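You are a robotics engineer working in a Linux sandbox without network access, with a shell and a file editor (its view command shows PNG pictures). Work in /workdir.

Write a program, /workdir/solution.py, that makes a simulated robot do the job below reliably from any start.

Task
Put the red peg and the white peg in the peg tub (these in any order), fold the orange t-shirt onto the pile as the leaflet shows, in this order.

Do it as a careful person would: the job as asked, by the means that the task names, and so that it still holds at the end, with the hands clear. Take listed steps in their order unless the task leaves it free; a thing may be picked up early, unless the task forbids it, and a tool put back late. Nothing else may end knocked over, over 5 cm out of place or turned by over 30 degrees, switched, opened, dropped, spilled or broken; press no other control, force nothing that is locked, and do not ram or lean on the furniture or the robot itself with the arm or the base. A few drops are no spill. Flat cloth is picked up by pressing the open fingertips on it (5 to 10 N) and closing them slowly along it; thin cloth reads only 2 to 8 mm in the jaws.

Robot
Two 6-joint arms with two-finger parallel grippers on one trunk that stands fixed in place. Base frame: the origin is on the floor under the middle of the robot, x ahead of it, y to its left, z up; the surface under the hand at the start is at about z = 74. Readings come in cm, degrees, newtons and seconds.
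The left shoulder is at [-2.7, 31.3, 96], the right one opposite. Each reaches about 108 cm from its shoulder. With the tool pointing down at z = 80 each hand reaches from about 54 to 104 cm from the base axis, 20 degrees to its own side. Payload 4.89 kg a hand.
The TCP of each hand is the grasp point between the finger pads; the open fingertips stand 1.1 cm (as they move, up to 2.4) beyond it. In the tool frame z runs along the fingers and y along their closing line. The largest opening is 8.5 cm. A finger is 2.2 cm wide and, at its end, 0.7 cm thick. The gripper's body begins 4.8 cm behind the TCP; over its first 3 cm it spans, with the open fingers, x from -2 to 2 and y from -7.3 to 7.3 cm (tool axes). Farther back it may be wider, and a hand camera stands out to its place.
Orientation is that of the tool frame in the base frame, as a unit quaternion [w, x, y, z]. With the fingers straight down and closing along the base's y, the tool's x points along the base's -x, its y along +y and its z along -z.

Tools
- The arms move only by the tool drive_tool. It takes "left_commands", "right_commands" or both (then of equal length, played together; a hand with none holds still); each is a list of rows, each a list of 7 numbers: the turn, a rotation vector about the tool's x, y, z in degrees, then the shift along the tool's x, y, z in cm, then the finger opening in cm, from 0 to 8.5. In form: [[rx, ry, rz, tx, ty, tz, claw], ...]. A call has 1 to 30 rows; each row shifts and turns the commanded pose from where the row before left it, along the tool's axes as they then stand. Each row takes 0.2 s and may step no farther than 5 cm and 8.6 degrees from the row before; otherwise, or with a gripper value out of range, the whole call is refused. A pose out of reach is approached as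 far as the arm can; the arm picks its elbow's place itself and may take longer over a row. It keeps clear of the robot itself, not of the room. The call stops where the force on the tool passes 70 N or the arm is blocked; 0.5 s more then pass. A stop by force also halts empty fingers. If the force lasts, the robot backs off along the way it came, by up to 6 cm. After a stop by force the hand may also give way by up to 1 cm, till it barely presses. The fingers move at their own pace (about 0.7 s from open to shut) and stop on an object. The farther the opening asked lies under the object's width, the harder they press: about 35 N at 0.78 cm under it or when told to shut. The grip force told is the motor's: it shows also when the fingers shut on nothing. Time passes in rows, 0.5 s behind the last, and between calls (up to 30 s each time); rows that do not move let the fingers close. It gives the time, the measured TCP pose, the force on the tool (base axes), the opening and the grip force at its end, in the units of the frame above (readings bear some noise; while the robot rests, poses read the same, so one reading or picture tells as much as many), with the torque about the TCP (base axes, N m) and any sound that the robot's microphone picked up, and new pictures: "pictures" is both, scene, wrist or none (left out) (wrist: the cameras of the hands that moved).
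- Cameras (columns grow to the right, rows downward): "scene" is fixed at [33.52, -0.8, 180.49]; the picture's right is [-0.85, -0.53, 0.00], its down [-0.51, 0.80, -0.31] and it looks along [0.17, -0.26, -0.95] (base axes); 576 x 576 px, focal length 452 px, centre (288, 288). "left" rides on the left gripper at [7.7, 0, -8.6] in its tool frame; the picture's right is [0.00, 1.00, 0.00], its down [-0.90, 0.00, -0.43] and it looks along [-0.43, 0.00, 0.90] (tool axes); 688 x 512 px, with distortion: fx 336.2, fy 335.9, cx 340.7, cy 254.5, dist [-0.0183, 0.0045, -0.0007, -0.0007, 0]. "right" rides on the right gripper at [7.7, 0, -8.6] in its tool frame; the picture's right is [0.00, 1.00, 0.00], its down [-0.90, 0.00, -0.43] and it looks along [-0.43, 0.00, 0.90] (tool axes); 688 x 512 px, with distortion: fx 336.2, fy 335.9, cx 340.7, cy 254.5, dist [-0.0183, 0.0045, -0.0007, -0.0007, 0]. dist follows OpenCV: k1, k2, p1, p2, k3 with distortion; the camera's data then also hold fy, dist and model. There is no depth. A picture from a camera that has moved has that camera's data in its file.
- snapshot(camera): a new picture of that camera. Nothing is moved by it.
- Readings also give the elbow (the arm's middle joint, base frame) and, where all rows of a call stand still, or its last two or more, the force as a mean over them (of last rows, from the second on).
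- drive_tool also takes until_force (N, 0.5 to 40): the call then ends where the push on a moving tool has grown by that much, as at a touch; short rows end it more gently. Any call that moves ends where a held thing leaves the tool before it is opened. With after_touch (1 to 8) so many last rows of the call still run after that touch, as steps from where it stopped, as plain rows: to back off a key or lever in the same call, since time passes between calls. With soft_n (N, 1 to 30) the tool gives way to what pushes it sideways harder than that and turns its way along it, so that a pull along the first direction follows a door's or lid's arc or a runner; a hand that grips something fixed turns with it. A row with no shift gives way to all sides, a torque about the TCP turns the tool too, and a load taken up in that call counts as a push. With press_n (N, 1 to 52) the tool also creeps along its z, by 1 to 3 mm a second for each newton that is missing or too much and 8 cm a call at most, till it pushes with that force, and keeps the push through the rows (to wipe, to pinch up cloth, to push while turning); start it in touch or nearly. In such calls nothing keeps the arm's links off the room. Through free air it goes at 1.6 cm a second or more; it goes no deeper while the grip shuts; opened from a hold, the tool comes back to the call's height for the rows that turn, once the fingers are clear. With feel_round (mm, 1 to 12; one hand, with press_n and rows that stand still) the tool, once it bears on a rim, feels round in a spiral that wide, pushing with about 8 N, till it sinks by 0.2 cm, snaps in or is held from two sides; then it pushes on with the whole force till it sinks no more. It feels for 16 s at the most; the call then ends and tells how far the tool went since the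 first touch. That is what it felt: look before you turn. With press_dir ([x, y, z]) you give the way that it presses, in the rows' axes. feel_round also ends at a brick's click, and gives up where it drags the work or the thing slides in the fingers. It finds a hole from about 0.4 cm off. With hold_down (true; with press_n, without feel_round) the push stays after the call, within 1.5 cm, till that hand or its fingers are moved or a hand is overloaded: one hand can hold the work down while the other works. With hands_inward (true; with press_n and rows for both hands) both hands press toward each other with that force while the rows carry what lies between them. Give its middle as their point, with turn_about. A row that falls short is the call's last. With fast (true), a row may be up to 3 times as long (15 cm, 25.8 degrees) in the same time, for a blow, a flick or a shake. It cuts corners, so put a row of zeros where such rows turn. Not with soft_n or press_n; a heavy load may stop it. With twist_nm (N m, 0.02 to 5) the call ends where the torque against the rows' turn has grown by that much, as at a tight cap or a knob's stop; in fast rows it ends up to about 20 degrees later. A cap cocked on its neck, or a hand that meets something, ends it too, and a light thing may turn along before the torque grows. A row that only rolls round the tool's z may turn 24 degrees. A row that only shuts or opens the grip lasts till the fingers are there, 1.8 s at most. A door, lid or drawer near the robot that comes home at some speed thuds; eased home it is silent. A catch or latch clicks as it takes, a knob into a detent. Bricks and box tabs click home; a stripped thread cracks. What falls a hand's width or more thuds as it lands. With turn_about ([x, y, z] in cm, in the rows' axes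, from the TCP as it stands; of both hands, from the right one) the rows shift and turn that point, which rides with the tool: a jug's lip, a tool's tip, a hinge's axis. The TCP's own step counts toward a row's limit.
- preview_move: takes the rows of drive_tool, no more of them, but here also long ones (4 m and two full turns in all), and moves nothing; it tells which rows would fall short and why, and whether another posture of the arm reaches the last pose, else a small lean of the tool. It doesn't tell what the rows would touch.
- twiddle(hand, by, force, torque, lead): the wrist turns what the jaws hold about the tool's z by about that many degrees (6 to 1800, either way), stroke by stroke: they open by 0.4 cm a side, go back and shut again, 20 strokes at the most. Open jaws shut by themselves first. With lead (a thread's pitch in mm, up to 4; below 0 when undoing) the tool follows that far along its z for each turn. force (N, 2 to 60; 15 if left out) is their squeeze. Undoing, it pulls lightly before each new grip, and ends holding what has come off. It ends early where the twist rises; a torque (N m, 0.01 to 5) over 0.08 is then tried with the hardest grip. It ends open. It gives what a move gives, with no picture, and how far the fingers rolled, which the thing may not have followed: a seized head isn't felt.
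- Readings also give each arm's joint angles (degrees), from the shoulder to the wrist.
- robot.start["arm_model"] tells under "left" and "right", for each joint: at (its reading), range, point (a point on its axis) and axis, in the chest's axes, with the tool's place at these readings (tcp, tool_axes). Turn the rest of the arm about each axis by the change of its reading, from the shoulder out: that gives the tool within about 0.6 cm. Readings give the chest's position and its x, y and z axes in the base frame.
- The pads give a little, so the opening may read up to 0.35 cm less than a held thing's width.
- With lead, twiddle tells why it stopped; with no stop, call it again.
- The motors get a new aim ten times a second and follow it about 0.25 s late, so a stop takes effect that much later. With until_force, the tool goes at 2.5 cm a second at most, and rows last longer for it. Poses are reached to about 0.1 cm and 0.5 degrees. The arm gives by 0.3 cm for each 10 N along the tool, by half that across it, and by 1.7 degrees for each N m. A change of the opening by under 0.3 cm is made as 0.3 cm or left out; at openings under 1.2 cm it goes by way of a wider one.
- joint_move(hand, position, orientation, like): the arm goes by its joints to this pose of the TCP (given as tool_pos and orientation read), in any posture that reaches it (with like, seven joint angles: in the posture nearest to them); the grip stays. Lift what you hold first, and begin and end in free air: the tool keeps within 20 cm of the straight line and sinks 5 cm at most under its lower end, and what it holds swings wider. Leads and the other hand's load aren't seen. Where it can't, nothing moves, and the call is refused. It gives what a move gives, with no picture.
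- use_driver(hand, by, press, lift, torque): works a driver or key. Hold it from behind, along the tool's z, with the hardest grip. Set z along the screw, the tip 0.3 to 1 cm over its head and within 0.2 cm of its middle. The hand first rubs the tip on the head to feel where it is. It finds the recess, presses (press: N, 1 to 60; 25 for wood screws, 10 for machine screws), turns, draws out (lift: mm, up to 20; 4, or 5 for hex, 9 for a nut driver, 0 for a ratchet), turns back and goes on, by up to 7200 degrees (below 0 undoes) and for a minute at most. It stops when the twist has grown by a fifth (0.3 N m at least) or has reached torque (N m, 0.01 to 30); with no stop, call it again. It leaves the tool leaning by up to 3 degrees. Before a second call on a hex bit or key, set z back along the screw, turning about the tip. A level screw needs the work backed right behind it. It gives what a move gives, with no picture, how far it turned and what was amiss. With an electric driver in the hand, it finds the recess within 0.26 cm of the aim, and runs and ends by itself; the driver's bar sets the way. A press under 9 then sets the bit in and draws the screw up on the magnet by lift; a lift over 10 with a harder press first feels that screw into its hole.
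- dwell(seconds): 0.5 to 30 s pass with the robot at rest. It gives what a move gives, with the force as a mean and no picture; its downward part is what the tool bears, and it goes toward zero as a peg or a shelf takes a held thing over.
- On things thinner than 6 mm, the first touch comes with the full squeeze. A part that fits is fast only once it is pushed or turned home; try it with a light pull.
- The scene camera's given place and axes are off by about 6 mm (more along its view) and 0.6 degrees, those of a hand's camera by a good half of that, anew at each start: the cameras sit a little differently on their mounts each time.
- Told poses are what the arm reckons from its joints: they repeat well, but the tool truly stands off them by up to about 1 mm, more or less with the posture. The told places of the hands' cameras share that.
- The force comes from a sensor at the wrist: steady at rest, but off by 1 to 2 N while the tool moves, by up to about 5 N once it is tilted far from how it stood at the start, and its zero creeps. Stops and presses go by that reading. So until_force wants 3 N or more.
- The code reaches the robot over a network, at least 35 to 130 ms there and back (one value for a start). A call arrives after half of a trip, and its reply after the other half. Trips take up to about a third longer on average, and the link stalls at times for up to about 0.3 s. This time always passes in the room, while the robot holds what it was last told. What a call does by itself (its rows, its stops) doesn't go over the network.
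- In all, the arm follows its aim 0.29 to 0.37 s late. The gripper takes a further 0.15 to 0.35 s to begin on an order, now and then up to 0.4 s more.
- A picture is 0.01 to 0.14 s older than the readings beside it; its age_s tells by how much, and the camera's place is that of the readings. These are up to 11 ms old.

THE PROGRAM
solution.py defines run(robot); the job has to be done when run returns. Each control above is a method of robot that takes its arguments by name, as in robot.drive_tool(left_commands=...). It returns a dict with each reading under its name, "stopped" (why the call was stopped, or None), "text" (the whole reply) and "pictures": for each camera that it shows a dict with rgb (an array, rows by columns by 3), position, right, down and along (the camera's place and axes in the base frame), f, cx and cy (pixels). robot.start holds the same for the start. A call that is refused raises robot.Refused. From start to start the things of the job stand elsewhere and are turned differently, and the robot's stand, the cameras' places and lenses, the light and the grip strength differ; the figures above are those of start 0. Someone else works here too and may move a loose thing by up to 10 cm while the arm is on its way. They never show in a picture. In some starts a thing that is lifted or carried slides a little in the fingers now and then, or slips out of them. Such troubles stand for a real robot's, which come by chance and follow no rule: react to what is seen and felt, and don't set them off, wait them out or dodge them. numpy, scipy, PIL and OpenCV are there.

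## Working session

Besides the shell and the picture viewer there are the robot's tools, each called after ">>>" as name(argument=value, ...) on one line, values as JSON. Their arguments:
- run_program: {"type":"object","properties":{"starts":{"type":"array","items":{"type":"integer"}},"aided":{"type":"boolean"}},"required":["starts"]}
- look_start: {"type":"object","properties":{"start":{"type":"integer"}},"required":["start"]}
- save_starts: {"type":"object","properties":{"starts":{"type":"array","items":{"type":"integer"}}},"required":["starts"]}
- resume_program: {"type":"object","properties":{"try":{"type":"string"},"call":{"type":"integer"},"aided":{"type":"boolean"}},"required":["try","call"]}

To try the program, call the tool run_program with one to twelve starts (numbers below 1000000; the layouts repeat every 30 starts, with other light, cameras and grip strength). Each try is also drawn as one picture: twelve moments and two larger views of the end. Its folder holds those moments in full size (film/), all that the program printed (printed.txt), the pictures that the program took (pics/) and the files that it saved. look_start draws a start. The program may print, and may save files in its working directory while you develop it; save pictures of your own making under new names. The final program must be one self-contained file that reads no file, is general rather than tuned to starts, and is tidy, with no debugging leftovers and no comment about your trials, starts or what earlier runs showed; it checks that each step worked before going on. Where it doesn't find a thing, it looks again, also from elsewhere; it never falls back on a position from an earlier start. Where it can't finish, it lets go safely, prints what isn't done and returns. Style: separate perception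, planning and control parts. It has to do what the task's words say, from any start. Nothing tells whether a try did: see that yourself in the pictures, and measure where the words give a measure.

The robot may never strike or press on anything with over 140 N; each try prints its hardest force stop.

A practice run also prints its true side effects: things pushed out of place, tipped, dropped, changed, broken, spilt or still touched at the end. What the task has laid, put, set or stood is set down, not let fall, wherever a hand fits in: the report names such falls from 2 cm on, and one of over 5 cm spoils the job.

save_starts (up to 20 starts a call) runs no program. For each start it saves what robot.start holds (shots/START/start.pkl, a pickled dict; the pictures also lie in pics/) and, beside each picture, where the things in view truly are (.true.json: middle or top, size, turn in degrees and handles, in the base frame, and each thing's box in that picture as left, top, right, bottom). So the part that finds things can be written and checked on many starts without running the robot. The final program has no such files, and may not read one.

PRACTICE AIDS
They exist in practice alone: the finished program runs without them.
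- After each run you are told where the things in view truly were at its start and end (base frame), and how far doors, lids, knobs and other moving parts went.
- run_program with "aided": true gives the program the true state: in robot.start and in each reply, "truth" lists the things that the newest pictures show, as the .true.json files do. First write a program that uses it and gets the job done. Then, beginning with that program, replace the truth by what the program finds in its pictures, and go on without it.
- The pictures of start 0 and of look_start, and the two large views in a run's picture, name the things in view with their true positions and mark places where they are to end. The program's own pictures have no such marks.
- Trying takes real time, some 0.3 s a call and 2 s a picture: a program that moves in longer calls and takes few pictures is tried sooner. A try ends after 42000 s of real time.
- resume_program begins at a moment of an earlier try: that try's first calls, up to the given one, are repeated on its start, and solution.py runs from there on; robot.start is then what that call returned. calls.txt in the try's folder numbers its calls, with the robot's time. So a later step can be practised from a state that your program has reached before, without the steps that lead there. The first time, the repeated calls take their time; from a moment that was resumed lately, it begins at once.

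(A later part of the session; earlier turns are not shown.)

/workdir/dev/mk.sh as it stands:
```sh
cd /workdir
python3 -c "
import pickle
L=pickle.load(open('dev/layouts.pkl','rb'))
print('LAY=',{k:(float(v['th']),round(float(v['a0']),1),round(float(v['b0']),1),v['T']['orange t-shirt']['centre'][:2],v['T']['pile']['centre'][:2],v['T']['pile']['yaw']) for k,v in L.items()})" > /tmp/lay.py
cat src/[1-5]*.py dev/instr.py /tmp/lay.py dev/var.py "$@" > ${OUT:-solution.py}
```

```bash
cd /workdir; cat src/10_geometry.py; cat dev/instr.py; cat dev/var.py
```

```text
import re
from collections import namedtuple
from dataclasses import dataclass, replace
from functools import partial
from itertools import product

import cv2
import numpy as np
from scipy.ndimage import convolve1d
from scipy.spatial.distance import cdist
from scipy.spatial.transform import Rotation

# Lengths are in cm and angles in degrees. Work is planned in the table's frame:
# a runs inward from its near edge, b to the left, h up from its top.

HANDS = ('left', 'right')
SIDE = {'left': 1, 'right': -1}
TABLE_Z = 74.0
UP = np.array([0., 0., 1.])


class Trouble(Exception):
    """A step could not be planned or did not work."""


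# ---------------------------------------------------------------- geometry

def unit(v):
    v = np.asarray(v, float)
    return v / np.linalg.norm(v, axis=-1, keepdims=True)


def heading(v):
    return float(np.degrees(np.arctan2(v[1], v[0])))


def towards(angle):
    return np.array([np.cos(np.radians(angle)), np.sin(np.radians(angle))])


def wrap(angle, period=360):
    return (angle + period / 2) % period - period / 2


@dataclass
class Frame:
    """A level frame: its origin and the heading of its first axis."""
    origin: np.ndarray
    angle: float

    @property
    def axes(self):
        return np.array([towards(self.angle), towards(self.angle + 90)])

    def local(self, points):
        return (np.asarray(points, float) - self.origin) @ self.axes.T

    def outer(self, points):
        return self.origin + np.asarray(points, float) @ self.axes

    def moved(self, shift):
        return Frame(self.origin + shift, self.angle)

    def direction(self, v):
        """A direction of the robot's base frame in this frame."""
        return np.append(self.axes @ np.asarray(v[:2], float), v[2])

    def place(self, p):
        """A point of the robot's base frame in this frame, with its height over the table."""
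        return np.append(self.local(p[:2]), p[2] - TABLE_Z)


@dataclass
class Box:
    """Something that stands on the table: its middle and heading, half its length and width, its height."""
    frame: Frame
    half: np.ndarray
    height: float

    @property
    def corners(self):
        return self.frame.outer(np.array([[1, 1], [1, -1], [-1, -1], [-1, 1]]) * self.half)

    def distance(self, points):
        return np.linalg.norm(np.maximum(0, np.abs(self.frame.local(points)) - self.half), axis=-1)


# ---------------------------------------------------------------- arm model
# A spot is [a, b, h, yaw, lean_a, lean_b]: where the fingertips are, the heading of the
# tool's -x (its camera is behind) and the way and angle by which the fingers lean.

FINGER_TIP = 2.4
FINGER_HALF_WIDTH = 1.1
HAND_CAMERA = np.array([7.7, 0., -8.6])
UPPER_ARM, FOREARM, WRIST_SIDE, WRIST_LINK, TOOL_LENGTH = 42.5, 39.2, 13.4, 10.0, 24.2
LONGEST, SHORTEST, MOST_ROLL, MOST_RISE = 80.8, 20.0, 163.0, 120.0
EASY_SPAN, FAST_SPAN = 78.0, 73.0
TRUNK_FRONT, TRUNK_TOP = 18.0, 11.0
# Spheres that cover the gripper: centre in tool axes, and radius.
TOOL_SPHERES = np.array([[0, 0, -26, 4.6], [0, 0, -20, 4.3], [0, 0, -15, 4.3], [0, 0, -10.5, 4.2],
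                         [7.3, 0, -10, 2.9], [0, 4.4, -6, 2.2], [0, -4.4, -6, 2.2], [0, 0, -6, 2.2],
                         [0, 0, -2, 2.0], [0, 0, 1, 2.0]])
UPPER_SPHERES, FINGER_SPHERES = 13, 2


def tool_poses(spots):
    """TCP positions and orientations of spots."""
    spots = np.atleast_2d(spots)
    yaw = np.radians(spots[:, 3])
    c, s, o = np.cos(yaw), np.sin(yaw), np.zeros(len(spots))
    down = np.array([[-c, -s, o], [-s, c, o], [o, o, o - 1]]).transpose(2, 0, 1)
    lean = Rotation.from_rotvec(np.stack([spots[:, 5], -spots[:, 4], o], 1), degrees=True)
    turn = lean.as_matrix() @ down
    clear = FINGER_HALF_WIDTH * np.abs(turn[:, 2, :1])
    return spots[:, :3] - FINGER_TIP * turn[:, :, 2] + clear * UP, turn


def spot_of(position, turn, yaw_near):
    """The spot of a TCP pose, with the yaw that is nearest to yaw_near."""
    along = turn[:, 2]
    level = np.hypot(*along[:2])
    lean = along[:2] / max(level, 1e-9) * np.degrees(np.arctan2(level, -along[2]))
    upright = Rotation.from_rotvec([-lean[1], lean[0], 0], degrees=True).as_matrix() @ turn
    yaw = yaw_near + wrap(heading(-upright[:, 0]) - yaw_near)
    tip = position + FINGER_TIP * along - FINGER_HALF_WIDTH * abs(turn[2, 0]) * UP
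    return np.array([*tip, yaw, *lean])


class Arm:
    """Reach and bulk of one arm, in the given frame."""

    def __init__(self, hand, frame):
        self.side = SIDE[hand]
        self.frame = frame
        self.base = frame.place([6.0, 42.0 * self.side, 96.0])
        self.ahead = -frame.angle

    def bearing(self, point):
        return self.ahead + wrap(heading(np.asarray(point[:2]) - self.base[:2]) - self.ahead)

    def distance(self, point):
        return float(np.linalg.norm(np.asarray(point[:2]) - self.base[:2]))

    def rest(self, outward):
        bearing = self.ahead + outward * self.side
        return np.array([*(self.base[:2] + 52 * towards(bearing)), 38, bearing, 0, 0])

    def posture(self, spots, easy=EASY_SPAN):
        """For each spot: how hard it is on the arm (inf if out of reach), and spheres over the arm."""
        spots = np.atleast_2d(spots)
        tcp, turn = tool_poses(spots)
        wrist3 = tcp - TOOL_LENGTH * turn[:, :, 2]
        out = wrist3 - self.base
        radius = np.hypot(out[:, 0], out[:, 1])
        swing = np.arctan2(out[:, 1], out[:, 0]) + self.side * np.arcsin(np.minimum(1, WRIST_SIDE / radius))
        forward = np.stack([np.cos(swing), np.sin(swing), 0 * swing], 1)
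        left = np.cross(UP, forward)
        wrist2 = wrist3 - WRIST_LINK * unit(np.cross(turn[:, :, 2], left))
        wrist1 = wrist2 + self.side * WRIST_SIDE * left
        span = np.linalg.norm(wrist1 - self.base, axis=1)
        rise = np.arctan2(wrist1[:, 2] - self.base[2], ((wrist1 - self.base) * forward).sum(1)) + np.arccos(
            np.clip((UPPER_ARM ** 2 + span ** 2 - FOREARM ** 2) / (2 * UPPER_ARM * span), -1, 1))
        elbow = self.base + UPPER_ARM * (forward * np.cos(rise)[:, None] + UP * np.sin(rise)[:, None])
        link = (wrist3 - wrist2) / WRIST_LINK
        roll = np.degrees(np.arctan2((turn[:, :, 0] * np.cross(turn[:, :, 2], link)).sum(1),
                                     -(turn[:, :, 0] * link).sum(1)))
        wound = spots[:, 3] - self.ahead - wrap(np.degrees(swing) - self.ahead)
        fine = ((span < LONGEST) & (span > SHORTEST) & (radius > 22) & (rise < np.radians(MOST_RISE))
                & (np.abs(roll) < MOST_ROLL) & (np.abs(wound) < 215) & ((np.abs(wound) < 120) | (wound * roll > 0)))
        strain = (np.maximum(0, span - easy) / 1.5) ** 2 + (np.maximum(0, 28 - np.minimum(span, radius)) / 5) ** 2

        inner = -self.side * 13.8 * left
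        links = [(self.base + inner, self.base + 0 * inner, 2, 10.5), (self.base + inner, elbow + inner, 4, 7.5),
                 (elbow, wrist1, 7, 4.4), (wrist1, wrist2, 3, 4.6), (wrist2, (wrist2 + wrist3) / 2, 2, 4.6)]
        centres = [p + (q - p) * t for p, q, count, _ in links for t in np.linspace(0, 1, count)]
        centres += [tcp + turn @ sphere[:3] for sphere in TOOL_SPHERES]
        centres = np.stack(centres, 1)
        radii = np.array([size for _, _, count, size in links for _ in range(count)] + list(TOOL_SPHERES[:, 3]))
        off_trunk = np.hypot(np.maximum(0, self.frame.outer(centres[:, :, :2])[:, :, 0] - TRUNK_FRONT),
                             np.maximum(0, centres[:, :, 2] - TRUNK_TOP))
        fine &= (off_trunk > radii)[:, UPPER_SPHERES:].all(1)
        return np.where(fine, strain, np.inf), centres, radii


# ---- dev only
import time, pickle, traceback
LOG=open('log.txt','w'); T0=time.time()
def print(*a):
    LOG.write(' '.join(str(x) for x in a)+'\n'); LOG.flush()
def r1(x): return np.round(np.array(x,float),1).tolist()
CAP=30000
class Cap(Exception): pass
_drive=Hands.drive
def drive(s,rows,**how):
    st=_drive(s,rows,**how); S=s.spots(rows)
    print(f"  t={s.reading['time']:.1f} real={time.time()-T0:.0f} n={len(next(iter(rows.values())))} {how or ''} {'STOP '+str(st) if st else ''}",*[f"{h[0]}:{r1(S[h])} w={s.width(h)} F={s.reading[h+'_wrist_force']}" for h in rows])
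    if time.time()-T0>CAP and not MOCK: raise Cap()
    return st
Hands.drive=drive
NPIC=[0]; TRUTH={}; TAG=['survey']; V={}
SHORT={'stowing the pegs':'peg','spreading the sleeves':'s1','laying the shirt flat':'s2','folding a side in':'s3','folding the hem up':'s4','turning the shirt over':'s5','tucking a side in':'s3t','squaring the shirt':'s6'}
def picture(s,camera,name=''):
    r=s.robot.snapshot(camera=camera); p=dict(r['pictures'][camera])
    p.update({axis:s.frame.direction(p[axis]) for axis in ('right','down','along')},position=s.frame.place(p['position']),on_hand=camera in HANDS)
    tr={}
    for o in r.get('truth') or []:
        d={k:(s.frame.place(v) if k in('centre','neck','top') else [s.frame.place(c) for c in v] if k.endswith('corners') else v-s.frame.angle if k=='yaw' else v) for k,v in o.items()}
        n=o['name']
        if 'centre' not in o: n+=' top'
        elif n.startswith('folded'): n='pile' if o['centre'][2]>76 else 'pile0'
        tr[n]=d
    TRUTH.update(tr); NPIC[0]+=1; name=SHORT.get(TAG[0],TAG[0])+name; print('   picture',NPIC[0],name,camera)
    if 'orange t-shirt' in tr and name[0]=='s' and name!='survey': print('   truth',name,{k:(r1(v) if k!='lies_open' else v) for k,v in tr['orange t-shirt'].items() if k not in('name','box')})
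    if not MOCK: pickle.dump(dict(p,truth=tr,frame=(s.frame.origin,s.frame.angle),time=r.get('time'),spots=s.spots()),open(f'p{NPIC[0]:03d}_{name}_{camera}.pkl','wb'))
    return p
Hands.picture=picture; MOCK=[]
def hook(cls,name):
    def deco(f):
        old=getattr(cls,name); setattr(cls,name,lambda s,*a,**k:f(old,s,*a,**k))
    return deco
@hook(Hands,'can_follow')
def _(old,s,legs):
    pm=s.robot.preview_move; said=[]
    class R:
        Refused=s.robot.Refused
        def preview_move(_,**k):
            try: r=pm(**k)
            except R.Refused as e: print('   PREVIEW refused',e); raise
            if 'every row is in reach' not in r['text']: print('   PREVIEW',r['text'][:700])
            return r
    robot,s.robot=s.robot,R()
    try: return old(s,legs)
    finally: s.robot=robot
@hook(Router,'best_plan')
def _(old,s,start,moves):
    t=time.time(); p=old(s,start,moves)
    print('   plan',SHORT.get(TAG[0],TAG[0]),s.gap,*(('cost',round(p.cost,1),'pen',round(p.move.penalty,1),{h[0]:r1([*k.point,k.closing]) for h,k in p.move.holds.items()},'to',r1([*p.move.result.frame.origin,p.move.result.frame.angle])) if p else ('NONE',)),f'{time.time()-t:.1f}s'); LAST[0]=p or LAST[0]; return p
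LAST=[None]
@hook(Job,'approach')
def _(old,s,moves):
    p=old(s,moves); LAST[0]=p
    if MOCK: MOCK[0].planned(p,s)
    return p
@hook(Hands,'pinch')
def _(old,s,hands,harder):
    if V.get('pics',1) and not MOCK:
        for h in hands: s.picture(h,'x0')
    ok=old(s,hands,harder)
    if V.get('pics',1) and not MOCK:
        for h in hands: s.picture(h,'x1')
    return ok
@hook(Hands,'let_go')
def _(old,s,hands,opening,rise):
    if V.get('pics',1) and not MOCK and TAG[0][:4]!='stow':
        for h in hands: s.picture(h,'x2')
    old(s,hands,opening,rise)
    if MOCK: MOCK[0].done(LAST[0],s)
@hook(Hands,'follow')
def _(old,s,tracks,*a,**k):
    r=old(s,tracks,*a,**k)
    if not MOCK and LAST[0] and tracks is LAST[0].legs.get('swing'): s.picture('scene','swing')
    return r
_lb=left_behind
def left_behind(*a):
    r=0 if MOCK else _lb(*a); print('   LEFT BEHIND',round(r,1)); return r
_sw=strip_width
def strip_width(*a):
    r=np.nan if MOCK else _sw(*a); print('STRIP',round(r,1)); return r
_cs=collar_shift
def collar_shift(pics,collar):
    r=None if MOCK else _cs(pics,collar); print('AIM',r1(collar.origin),r1(collar.angle),'shift',r is not None and r1(r)); return r
@hook(Job,'measure')
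def _(old,s,*a,**k):
    o=old(s,*a,**k); r,l=extents(o.points,0,np.arange(2,o.length-1,4.))
    print('MEAS',SHORT.get(TAG[0],TAG[0]),r1(o.frame.origin),round(o.frame.angle,1),'len',r1(o.length),'\n     left',r1(l),'\n     right',r1(r)); return o
@hook(Outline,'head_for_neck')
def _(old,s):
    a=s.frame.angle; o=old(s); print('NECK',r1(o.frame.origin),round(o.frame.angle,1),'turn',round(o.frame.angle-a,1)); return o
@hook(Job,'see_packet')
def _(old,s):
    k,o=old(s); P=s.boxes['pile']; st=np.arange(2,o.length-1,4.); W=s.place.frame
    print('MEAS',SHORT.get(TAG[0],TAG[0]),'up',k.face_up,'floor',k.floor,'at',r1(o.middle.origin),r1(o.frame.angle),'off goal',r1(W.local(o.middle.origin)),r1(wrap(o.frame.angle-W.angle)),'len',r1(o.length),'tips',r1(k.tips),*(['misfit',r1(edge_misfit(o,P)),faults(o,P)] if k.floor else []),'\n     left',r1(o.edge(1,st)),'\n     right',r1(-o.edge(-1,st))); return k,o
@hook(Job,'see_pile')
def _(old,s):
    p=old(s); print('PILE',r1(p.frame.origin),r1(p.frame.angle),r1(2*p.half),'true',*([r1(TRUTH['pile']['centre']),r1(wrap(TRUTH['pile']['yaw']+90,180))] if 'pile' in TRUTH else [])); return p
@hook(Job,'see_pegs')
def _(old,s,cs):
    r=old(s,cs)
    for c,(p,f) in r.items(): T=TRUTH.get(c+' peg'); print('PEG',c,r1(p.origin),r1(p.angle),f,'true',*([r1(T['centre']),r1(T['yaw'])] if T else []))
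    return r
@hook(Job,'survey')
def _(old,s):
    old(s); k=min(LAY,key=lambda k:np.linalg.norm(s.hands.frame.outer(s.place.frame.origin)-LAY[k][3])+np.linalg.norm(s.hands.frame.outer(s.pile_place)-LAY[k][4]))
    V.update(VAR.get(k,{})); print('LAYOUT',k,V,'frame',r1(s.hands.frame.angle),'arms',[r1(a.base[:2]) for a in s.arms.values()])
_run=run
def run(robot):
    try: _run(robot)
    except Cap: print('CAPPED')
    except Exception: print(traceback.format_exc())
    print('END')
@hook(Router,'plan')
def _(old,s,start,move,*a):
    p=old(s,start,move,*a)
    if V.get('verbose'): print('      try',SHORT.get(TAG[0],TAG[0]),round(move.penalty,1),{h[0]:r1([*k.point,k.closing]) for h,k in move.holds.items()},p and round(p.cost,1))
    return p
@hook(Router,'plan')
def _(old,s,start,move,*a):
    p=old(s,start,move,*a)
    if V.get('why')==SHORT.get(TAG[0]) and p is None:
        legs=s.refined(move)
        for hand,hold in move.holds.items():
            keys=[hold.key(hold.hover,.5),hold.key(0,30)]+[k for l in legs.values() for k in l[hand]]
            for q in (90,-90):
                b=s.arms[hand].bearing(hold.point); y=b+wrap(hold.closing+q-b)
                print('        why',round(move.penalty,1),hand,round(y),[len(s.options(hand,k,y+k.turn).spots) for k in keys])
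    return p

_repeat=Job.repeat
def repeat(name,*a,**k):
    TAG[0]=name; return _repeat(name,*a,**k)
Job.repeat=staticmethod(repeat)
@hook(Job,'open_heap')
def _(old,s,p):
    TAG[0]='spreading the sleeves'
    try: return old(s,p)
    finally: pass
_hm=hem_moves
def hem_moves(*a):
    TAG[0]='laying the shirt flat'; return _hm(*a)

def _tb(old,s):
    try: return old(s)
    except Trouble: raise
    except Exception: print(traceback.format_exc()); raise
for _n in ('survey','stow_pegs','fold_shirt'): hook(Job,_n)(_tb)
VAR={}
```

```bash
cd /workdir; cat src/20_perception.py
```

```text
# ---------------------------------------------------------------- perception: maps and masks

PIXEL = 0.2
FINGER_ROW = 298
# Ranges of hue, and the least saturation and brightness.
Colour = namedtuple('Colour', 'low high saturation brightness')
ORANGE, YELLOW = Colour(10, 43, 0.40, 0.12), Colour(39, 70, 0.42, 0.2)
BLUE, RED = Colour(204, 232, 0.30, 0.08), Colour(-22, 9, 0.42, 0.15)


def disc(radius):
    size = 2 * int(round(radius / PIXEL)) + 1
    return cv2.getStructuringElement(cv2.MORPH_ELLIPSE, (size, size))


def morph(mask, how, radius):
    return cv2.morphologyEx(mask.astype(np.uint8), how, disc(radius)) > 0


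def filled(mask):
    outlines = cv2.findContours(mask.astype(np.uint8), cv2.RETR_EXTERNAL, cv2.CHAIN_APPROX_NONE)[0]
    return cv2.drawContours(np.zeros(mask.shape, np.uint8), outlines, -1, 1, -1) > 0


def area(mask):
    return np.count_nonzero(mask) * PIXEL ** 2


def hull(points):
    return cv2.convexHull(np.float32(points))[:, 0].astype(float)


class TopView:
    """A picture redrawn as a map of the level plane at some height over the table."""

    def __init__(self, picture, centre, half, height):
        steps = np.arange(half, -half, -PIXEL)
        self.grid = np.stack(np.meshgrid(centre[0] + steps, centre[1] + steps, indexing='ij'), -1)
        rays = np.dstack([self.grid, np.full(self.grid.shape[:2], height)]) - picture['position']
        depth = np.maximum(rays @ picture['along'], 1e-3)
        x, y = rays @ picture['right'] / depth, rays @ picture['down'] / depth
        k1, k2, p1, p2, k3 = picture.get('dist', (0,) * 5)
        r2 = np.minimum(x * x + y * y, 4)
        gain = 1 + r2 * (k1 + r2 * (k2 + r2 * k3))
        column = picture['cx'] + picture['f'] * (x * gain + 2 * p1 * x * y + p2 * (r2 + 2 * x * x))
        row = picture['cy'] + picture.get('fy', picture['f']) * (y * gain + p1 * (r2 + 2 * y * y) + 2 * p2 * x * y)
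        rows, columns = picture['rgb'].shape[:2]
        self.seen = ((r2 < 4) & (column >= 0) & (column <= columns - 1) & (row >= 0)
                     & (row <= (FINGER_ROW if picture['on_hand'] else rows - 1)))
        rgb = cv2.remap(picture['rgb'], np.float32(column), np.float32(row), cv2.INTER_LINEAR,
                        borderMode=cv2.BORDER_REPLICATE)
        self.rgb = cv2.GaussianBlur(np.float32(rgb) / 255, (0, 0), 0.7)
        self.hue, self.saturation, self.brightness = cv2.split(cv2.cvtColor(self.rgb, cv2.COLOR_RGB2HSV))

    def shows(self, colour):
        return (self.seen & ((self.hue - colour.low) % 360 < colour.high - colour.low)
                & (self.saturation > colour.saturation) & (self.brightness > colour.brightness))

    def shirt_colour(self):
        """The shirt's orange in this picture: the brighter that is, the nearer it comes to the tub's yellow."""
        mask = self.patch(ORANGE, 120)
        hue = 0 if mask is None else np.median(self.hue[mask & self.shows(ORANGE)])
        return ORANGE._replace(high=max(36, hue + 8))

    def white_marks(self):
        """From 0 to 1: how much paler each point is than what lies round it."""
        pale = np.uint8(255 * self.rgb.min(-1))
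        ground = cv2.medianBlur(pale, len(disc(3.2)))
        return np.clip((np.float32(pale) - ground) / (0.2 * np.percentile(pale[self.seen], 98) + 1), 0, 1)

    def patch(self, colour, least):
        """The mask of a patch of a colour with its holes filled: a large one near the middle of the map.
        None if there is none of at least so many square cm."""
        mask = filled(morph(morph(self.shows(colour), cv2.MORPH_CLOSE, 0.4), cv2.MORPH_OPEN, 0.4))
        _, labels, stats, middles = cv2.connectedComponentsWithStats(mask.astype(np.uint8))
        areas = stats[1:, cv2.CC_STAT_AREA] * PIXEL ** 2
        off = np.linalg.norm(middles[1:] - len(mask) / 2, axis=1) / len(mask)
        merit = np.where(areas >= least, np.minimum(areas, 4 * least) / (1 + (4 * off) ** 2), 0)
        return labels == 1 + merit.argmax() if merit.any() else None

    def whole(self, mask):
        """Whether a thing lies all within what the picture shows."""
        unseen = ~self.seen
        unseen[[0, -1]] = unseen[:, [0, -1]] = True
        return not (morph(mask, cv2.MORPH_DILATE, 0.4) & unseen).any()

    def match(self, evidence, outline, angles, reach):
        """The frame, within reach of the map's middle, in which an outline best holds the evidence
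        and has none round about it; and how well it does so, from 0 to 1."""
        size = int((np.linalg.norm(outline, axis=1).max() + 1.2) / PIXEL)
        seen = np.float32(self.seen)
        evidence = np.float32(evidence) * seen
        allowed = np.linalg.norm(self.grid - self.grid.mean((0, 1)), axis=-1) < reach
        best = (None, -1.0)
        for angle in angles:
            corners = (size - Frame(0, angle).outer(outline) / PIXEL)[:, ::-1]
            inside = cv2.fillPoly(np.zeros((2 * size + 1,) * 2, np.uint8), [np.int32(corners * 16)], 1, shift=4)
            round_about = morph(inside, cv2.MORPH_DILATE, 1.0) & ~morph(inside, cv2.MORPH_DILATE, 0.2)
            means = []
            for zone in np.float32([inside, round_about]):
                total, shown = (cv2.filter2D(image, -1, zone / zone.sum(), borderType=cv2.BORDER_CONSTANT)[allowed]
                                for image in (evidence, seen))
                means.append(total / np.maximum(shown, max(0.1, 0.6 * shown.max())))
            score = means[0] - means[1]
            if score.max() > best[1]:
                best = (Frame(self.grid[allowed][score.argmax()], float(angle)), float(score.max()))
        return best


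# ---------------------------------------------------------------- perception: the things

PILE_HEIGHT, TUB_HEIGHT, TUB_FLOOR, PEG_HEIGHT = 4.2, 5.0, 0.4, 1.6
PEG_OUTLINE = np.array([(4.2, 0.3), (3.2, 0.65), (0, 0.75), (-4.2, 1.0), (-4.2, 0.65), (-0.8, 0.2), (-0.8, -0.2),
                        (-4.2, -0.65), (-4.2, -1.0), (0, -0.75), (3.2, -0.65), (4.2, -0.3)])


def find_layout(picture):
    """From the scene camera: the middles of the pile and of the heap, and a frame on the table's edge."""
    view = TopView(picture, (50, -10), 75, 3.0)
    masks = [view.patch(colour, 120) for colour in (BLUE, view.shirt_colour())]
    if any(mask is None for mask in masks):
        return None
    pile, heap = (view.grid[mask].mean(0) for mask in masks)
    frame = table_frame(picture, pile, round(heading(heap - pile)) - 90, 25, (9, 24))
    return frame and (pile, heap, frame)


def table_frame(picture, pile, angle, spread, distances):
    """A frame on the table's near edge, at one of some distances in front of the pile:
    the sharpest straight step from the grey floor or the dark front to the top."""
    view = TopView(picture, Frame(pile, angle).outer([0, 15]), 48, 0.0)
    red, green, blue = cv2.split(view.rgb)
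    greenness = (green - (red + blue) / 2) / (red + green + blue + 0.05)
    bare = view.seen & (np.abs(Frame(pile, angle).local(view.grid) - [15, 20]) < [16, 12]).all(-1)
    if not bare.any():
        return None
    likeness = np.clip(np.minimum(1 + (greenness - np.median(greenness[bare])) / 0.025,
                                  (green / np.median(green[bare]) - 0.5) / 0.25), 0, 1)
    likeness[~view.seen] = np.nan
    inward = np.arange(-distances[1] - 1, 1 - distances[0], PIXEL)
    band = np.stack(np.meshgrid(inward, np.arange(-18, 50, 0.5), indexing='ij'), -1)
    best = (0.35, None)
    for trial in angle + np.arange(-spread, spread + 0.1, 0.5):
        cells = np.float32(view.grid[0, 0] - Frame(pile, trial).outer(band)) / PIXEL
        strip = cv2.remap(likeness, cells[..., 1], cells[..., 0], cv2.INTER_NEAREST, borderValue=np.nan)
        steps = convolve1d(strip, np.repeat([1, -1], 5) / 5, axis=0, mode='constant', cval=np.nan)
        score = np.nansum(steps, 1) / np.maximum(np.isfinite(steps).sum(1), 50)
        if score.max() > best[0]:
            best = (score.max(), Frame(Frame(pile, trial).outer([inward[score.argmax()] + PIXEL / 2, 10]), trial))
    return best[1]


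def upright_box(points, angle, height):
    """The box round some points whose sides follow their outline, headed within 45 degrees of angle."""
    outline = hull(points)
    edges = np.roll(outline, -1, 0) - outline
    lengths, headings = np.linalg.norm(edges, axis=1), np.array([heading(edge) for edge in edges])
    angle += wrap(cv2.minAreaRect(np.float32(points))[2] - angle, 90)
    for _ in range(3):
        off = wrap(headings - angle, 90)
        angle += np.average(off, weights=lengths * (np.abs(off) < 8) + 1e-6)
    low, high = np.percentile(Frame(0, angle).local(points), [0.1, 99.9], axis=0)
    return Box(Frame(Frame(0, angle).outer((low + high) / 2), angle), (high - low) / 2 + PIXEL / 2, height)


def find_box(picture, near, colour, least, height):
    view = TopView(picture, near, 28, height)
    mask = view.patch(colour, least)
    return upright_box(view.grid[mask], 0.0, height) if mask is not None and view.whole(mask) else None


def find_pile(picture, near):
    """The pile's box, with its rounded edges, which lie in shade."""
    pile = find_box(picture, near, BLUE, 150, PILE_HEIGHT)
    return pile and replace(pile, half=pile.half + [0.8, 0.55])


def find_tub(picture, near):
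    """The tub's box, headed along its length."""
    tub = find_box(picture, near, YELLOW, 80, TUB_HEIGHT)
    if tub and tub.half[1] > tub.half[0]:
        return Box(Frame(tub.frame.origin, tub.frame.angle + 90), tub.half[::-1], tub.height)
    return tub


def tub_shift(picture, tub):
    """How far the tub stands from where it was, by a picture that shows a part of it."""
    view = TopView(picture, tub.frame.origin, 22, tub.height)
    mask = view.patch(YELLOW, 25)
    if mask is None:
        return None
    frame, score = view.match(mask, tub.frame.local(tub.corners), tub.frame.angle + np.arange(-45, 46, 5), 12)
    return frame.origin - tub.frame.origin if score > 0.6 else None


def find_peg(picture, colour, near, reach, floor, angles=range(0, 360, 8)):
    """The frame of a peg that lies on a level floor, within reach of a point."""
    view = TopView(picture, near, reach + 6, floor + 0.8 * PEG_HEIGHT)
    if not view.seen.any():
        return None
    evidence = view.shows(RED) if colour == 'red' else view.white_marks() * (view.saturation < 0.4)
    frame, _ = view.match(evidence, PEG_OUTLINE, angles, reach)
    frame, score = view.match(evidence, PEG_OUTLINE, frame.angle + np.arange(-6, 7, 2), reach)
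    return frame if score > 0.45 else None


def peg_in_tub(picture, colour, tub):
    view = TopView(picture, tub.frame.origin, 12, TUB_FLOOR + PEG_HEIGHT)
    white = view.seen & (view.saturation < 0.38) & (view.brightness > 0.25)
    inside = morph(filled(morph(view.shows(YELLOW), cv2.MORPH_CLOSE, 1.4)), cv2.MORPH_ERODE, 0.6)
    return area((view.shows(RED) if colour == 'red' else white) & inside) > 3.5


# ---------------------------------------------------------------- perception: the shirt

def find_shirt(picture, near, height):
    """The points that the shirt covers, if it is all in view."""
    view = TopView(picture, near, 38, height)
    mask = view.patch(view.shirt_colour(), 150)
    return view.grid[mask] if mask is not None and view.whole(mask) else None


def shows_print(view, mask):
    pale = morph(mask, cv2.MORPH_ERODE, 1.6) & (view.saturation < 0.3)
    return area(morph(pale, cv2.MORPH_OPEN, 0.6)) > 15


def find_print(picture, near):
    """Whether the print shows on the spread shirt; None if the shirt doesn't."""
    view = TopView(picture, near, 38, 0.4)
    mask = view.patch(view.shirt_colour(), 150)
    return None if mask is None else shows_print(view, mask)


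def find_packet(picture, near, height):
    """The points that the folded shirt covers, and whether its print shows."""
    view = TopView(picture, near, 38, height)
    mask = view.patch(view.shirt_colour(), 150)
    if mask is None or not view.whole(mask):
        return None
    mask = cv2.fillConvexPoly(np.zeros(mask.shape, np.uint8), cv2.convexHull(cv2.findNonZero(np.uint8(mask))), 1) > 0
    return view.grid[mask], shows_print(view, mask)


def common(points, others):
    return points[np.isin(points @ [1, 1j], others @ [1, 1j])]


def extreme(points, direction):
    """The middle of the few points that lie farthest in a direction."""
    along = points @ unit(direction)
    return points[along > along.max() - 0.25].mean(0)


def extents(points, axis, stations):
    """The least and the greatest other coordinate of the points at each station along an axis."""
    rows = [points[np.abs(points[:, axis] - station) < 0.3, 1 - axis] for station in stations]
    return np.array([(row.min(), row.max()) if len(row) else (np.nan, np.nan) for row in rows]).T


def straight_line(x, y):
    """The slope and offset of the line that most of the points follow."""
    x, y = x[np.isfinite(y)], y[np.isfinite(y)]
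    if len(x) < 8:
        raise Trouble('the shirt has no straight side')
    line = np.polyfit(x, y, 1)
    for scale in (1.0, 0.5, 0.3, 0.3):
        line = np.polyfit(x, y, 1, w=1 / (1 + ((y - np.polyval(line, x)) / scale) ** 2))
    return line


def is_heap(points):
    return np.ptp(points[:, 1]) < 35 and len(points) * PIXEL ** 2 < 1000


def sleeve_ends(points):
    """The two ends of a heap's longest diameter, the left one first."""
    outline = hull(points)
    gaps = cdist(outline, outline)
    return sorted(outline[list(np.unravel_index(gaps.argmax(), gaps.shape))], key=lambda p: -p[1])


class Outline:
    """The shirt seen from above, in a frame that runs from the middle of its near end along its middle line.
    Its sides are straight for so far from that end. With a guide, only one side is: the one that follows
    this line (slope, offset) in the frame."""

    def __init__(self, points, angle, straight, guide=None):
        self.frame = Frame(points.mean(0), angle)
        for _ in range(4):
            local = self.frame.local(points)
            near = np.percentile(local[:, 0], 2) - 0.5
            stations = np.arange(near + 3, min(near + straight, local[:, 0].max() - 4), 0.5)
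            right, left = extents(local, 0, stations)
            if guide is None:
                middle = (left + right) / 2
            else:
                middle = (left if guide[1] > 0 else right) - np.polyval(guide, stations - near)
            slope, offset = straight_line(stations, middle)
            self.frame = Frame(self.frame.outer([near, offset + slope * near]),
                               self.frame.angle + np.degrees(np.arctan(slope)))
        self.width = float(np.nanmedian(left - right))
        near_end = extents(self.frame.local(points), 1, np.arange(-7, 7.1, 0.5))[0]
        self.frame.origin = self.frame.outer([np.nanmedian(near_end), 0])
        self.points = self.frame.local(points)
        self.length = float(self.points[:, 0].max())

    @property
    def middle(self):
        return Frame(self.frame.outer([self.length / 2, 0]), self.frame.angle)

    def head_for_neck(self):
        """Turns the frame towards the neck, which lies between the middle line and the middle of the collar's tips."""
        stations = np.arange(-9, 9.1, 0.25)
        far = np.nan_to_num(extents(self.points, 1, stations)[1], nan=self.length - 4)
        middles, halves = np.meshgrid(np.arange(-2.5, 2.6, 0.1), np.arange(3.9, 4.9, 0.3))
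        peaks = 0
        for side in (1, -1):
            inside, tip, outside = (np.interp(middles + side * (halves + step), stations, far) for step in (-2, 0, 1.6))
            peaks = peaks + tip - (inside + np.maximum(outside, tip - 1.6)) / 2
        neck = 0.55 * np.average(middles, weights=np.exp(6 * (peaks - peaks.max()))) - 0.2
        turn = heading([self.length, neck])
        self.frame, self.points = Frame(self.frame.origin, self.frame.angle + turn), Frame(0, turn).local(self.points)
        return self

    def corner(self, side):
        """A corner of the near end: where its line meets that of the side."""
        edge = side * np.nanmedian(self.edge(side, np.arange(1.5, 4.6, 0.5)))
        return np.array([np.nanmedian(extents(self.points, 1, edge - side * np.arange(1, 3.1, 0.5))[0]), edge])

    def edge(self, side, stations):
        """How far a side lies from the middle line at some distances from the near end."""
        return side * extents(self.points, 0, stations)[int(side > 0)]

    def side_line(self, side):
        stations = np.arange(3, 22.5, 0.5)
        return straight_line(stations, side * self.edge(side, stations))

    def collar_tips(self, side):
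        """Two points of the far end, so far to the left and to the right of the collar's middle."""
        across = self.points[:, 1]
        tips = [extreme(self.points[np.abs(across - station) < 2.2], (1, 0)) for station in (side, -side)]
        middle = np.clip((tips[0][1] + tips[1][1]) / 2, -1.2, 1.2)
        return np.array([[tips[0][0], middle + side], [tips[1][0], middle - side]])

    def lies_open(self, slack):
        """Whether the body is spread with both shoulders out and its sides straight, whatever the sleeves do."""
        shoulders = extents(self.points, 1, np.array([-0.3, -0.2, 0.2, 0.3]) * self.width)[1]
        sides = extents(self.points, 0, np.arange(2, 0.6 * self.width))
        return bool(self.length > 1.27 * self.width - 1.5 * slack and self.length - shoulders.min() < 3.5 + 2 * slack
                    and np.abs(np.abs(sides) - self.width / 2).max() < 1.3 + slack)


def left_behind(picture, sweep, floor):
    """How many square cm of the shirt lie where a finger has swept. The frame is at the pinch and heads outward."""
    view = TopView(dict(picture, on_hand=False), sweep.origin, 9, floor + 0.1)
    swept = (np.abs(sweep.local(view.grid) - [4.8, 0]) < [2.4, 3.0]).all(-1)
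    return area(morph(view.shows(ORANGE), cv2.MORPH_OPEN, 0.2) & swept)


def side_edges(view, mask, frame, stations):
    """Where the cloth ends to the right and to the left of a frame's first axis, about some stations along it;
    nan where that is hidden or out of the picture."""
    local = frame.local(view.grid)
    bare = view.seen & ~mask & (view.brightness > 0.25 * np.median(view.brightness[mask]))
    found = ([], [])
    for station in stations:
        row = np.abs(local[..., 0] - station) < 0.75 * PIXEL
        cloth, beside = local[row & mask, 1], local[row & bare, 1]
        for side, edges in zip((-1, 1), found) if len(cloth) > 20 else ():
            edge = (side * cloth).max()
            if np.count_nonzero(np.abs(side * beside - edge - 0.6) < 0.6) > 3:
                edges.append(side * edge)
    return np.array([np.median(edges) if len(edges) > 2 else np.nan for edges in found])


def close_view(picture, centre, height):
    """A map from a hand that holds the shirt, and the shirt's mask in it; None if it shows too little of the shirt."""
    view = TopView(dict(picture, on_hand=False), centre, 20, height)
    mask = morph(morph(view.shows(view.shirt_colour()), cv2.MORPH_CLOSE, 0.4), cv2.MORPH_OPEN, 0.4)
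    return (view, mask) if area(mask) > 40 else None


def strip_width(picture, line):
    """How wide the shirt is about the origin of a frame that runs along it; nan if the picture doesn't show that."""
    found = close_view(picture, line.origin, 0.9)
    return np.ptp(side_edges(*found, line, np.arange(-6, 6.1, 0.5))) if found else np.nan


def collar_shift(pictures, collar):
    """How far the collar end of the shirt lies from a frame on its tips, by pictures taken while the hem is held up.
    None if they don't show it."""
    views = [TopView(dict(picture, on_hand=False), collar.outer([-4, 0]), 20, 0.6) for picture in pictures]
    shown = [view.shows(view.shirt_colour()) for view in views]
    local = collar.local(views[0].grid)
    mask = morph(np.any(shown, 0), cv2.MORPH_OPEN, 0.4) & (np.abs(local + [3, 0]) < [9, 17]).all(-1)
    if area(mask) < 80:
        return None
    points = local[mask]
    right, left = extents(points, 0, points[:, 0].max() - np.arange(5, 8.1, 0.5))
    middle = np.nanmedian(left + right) / 2
    tips = [points[side * (points[:, 1] - middle) > 2, 0].max(initial=-np.inf) for side in (1, -1)]
    shift = np.array([np.mean(tips), middle])
    return shift @ collar.axes if abs(tips[0] - tips[1]) < 3.5 and np.abs(shift).max() < 5 else None
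```

```bash
cd /workdir; cat dev/gaps.py; cat dev/mockall.sh; ls dev; ls; ls /tmp/replay
```

```text
from lib import *
import lib,arm,time
def gaps(F,start,tracks,n=5):
    out=[]; prev=start
    for k in range(len(tracks['left'])):
        g=[]
        for t in np.linspace(0,1,n+1)[1:]:
            C=[]
            for h in HANDS:
                p,R=tool_poses(prev[h]+(tracks[h][k]-prev[h])*t); Z=Rotation.from_euler('z',F.angle,degrees=True).as_matrix()
                C.append(arm.chain(h,np.append(F.outer(p[0,:2]),p[0,2]+74),Z@R[0]))
            g.append(arm.gap(*C))
        out.append(min(g)); prev={h:tracks[h][k] for h in HANDS}
    return out
if __name__=='__main__':
  for s in (333,348,355):
    rec=load(f'/tmp/replay/020_start{s}.pkl'); _,_,st,legs,boxes,fr=[r for r in rec if r[0]=='plan'][-1]; F=Frame(*fr); arms={h:Arm(h,F) for h in HANDS}
    B={k:Box(Frame(b[0],b[1]),b[2],b[3]) for k,b in boxes.items()}
    allw={h:np.concatenate([legs[n][h] for n in legs]) for h in HANDS}
    print(s,'plan',[round(g[0],1) for g in gaps(F,st,allw)])
    start={h:legs['wipe'][h][-1]+[0,0,7,0,0,0] for h in HANDS}
    for gap,outw in ((2.5,40),(4,15)):
        R=Router(arms,list(B.values()),gap,outw)
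        for goals in ({},dict([next(R.viewpoints(['right'],B['pile'].frame.origin,18,5.5))])):
            t=time.time(); L=R.travel(start,goals)['travel']; G=gaps(F,start,L); print(' ',gap,list(goals),round(time.time()-t,1),[(round(g[0],1),*g[1:]) for g in G[:5]])
            if s==333 and gap==2.5 and goals:
                for a,b in zip([start['left'],*L['left']],[start['right'],*L['right']]): print('       ',np.round(a,0),np.round(b,0))
cd /workdir; OUT=/tmp/mocksol.py bash dev/mk.sh
printf '%s\n' "$@" | OMP_NUM_THREADS=1 xargs -P2 -n1 python3 -W ignore dev/mock2.py 2>&1 | cut -c1-260
arm.py
base.py
carry.py
chain.py
chain2.py
col.py
e1.py
e2.py
e3.py
e4.py
e5.py
e6.py
ed.py
gaps.py
instr.py
layouts.pkl
layouts.py
lib.py
mk.sh
mock0.py
mock1.py
mock2.py
mockall.sh
ortho.py
py
replay.py
sheet.py
t_layout.py
var.py
__pycache__
dev
old
pics
runs
shots
solution.py
src
start0
020_start330.pkl
020_start330.txt
020_start333.pkl
020_start333.txt
020_start335.txt
020_start338.pkl
020_start338.txt
020_start340.txt
020_start343.pkl
020_start343.txt
020_start345.pkl
020_start345.txt
020_start348.pkl
020_start348.txt
020_start353.pkl
020_start353.txt
020_start355.pkl
020_start355.txt
```

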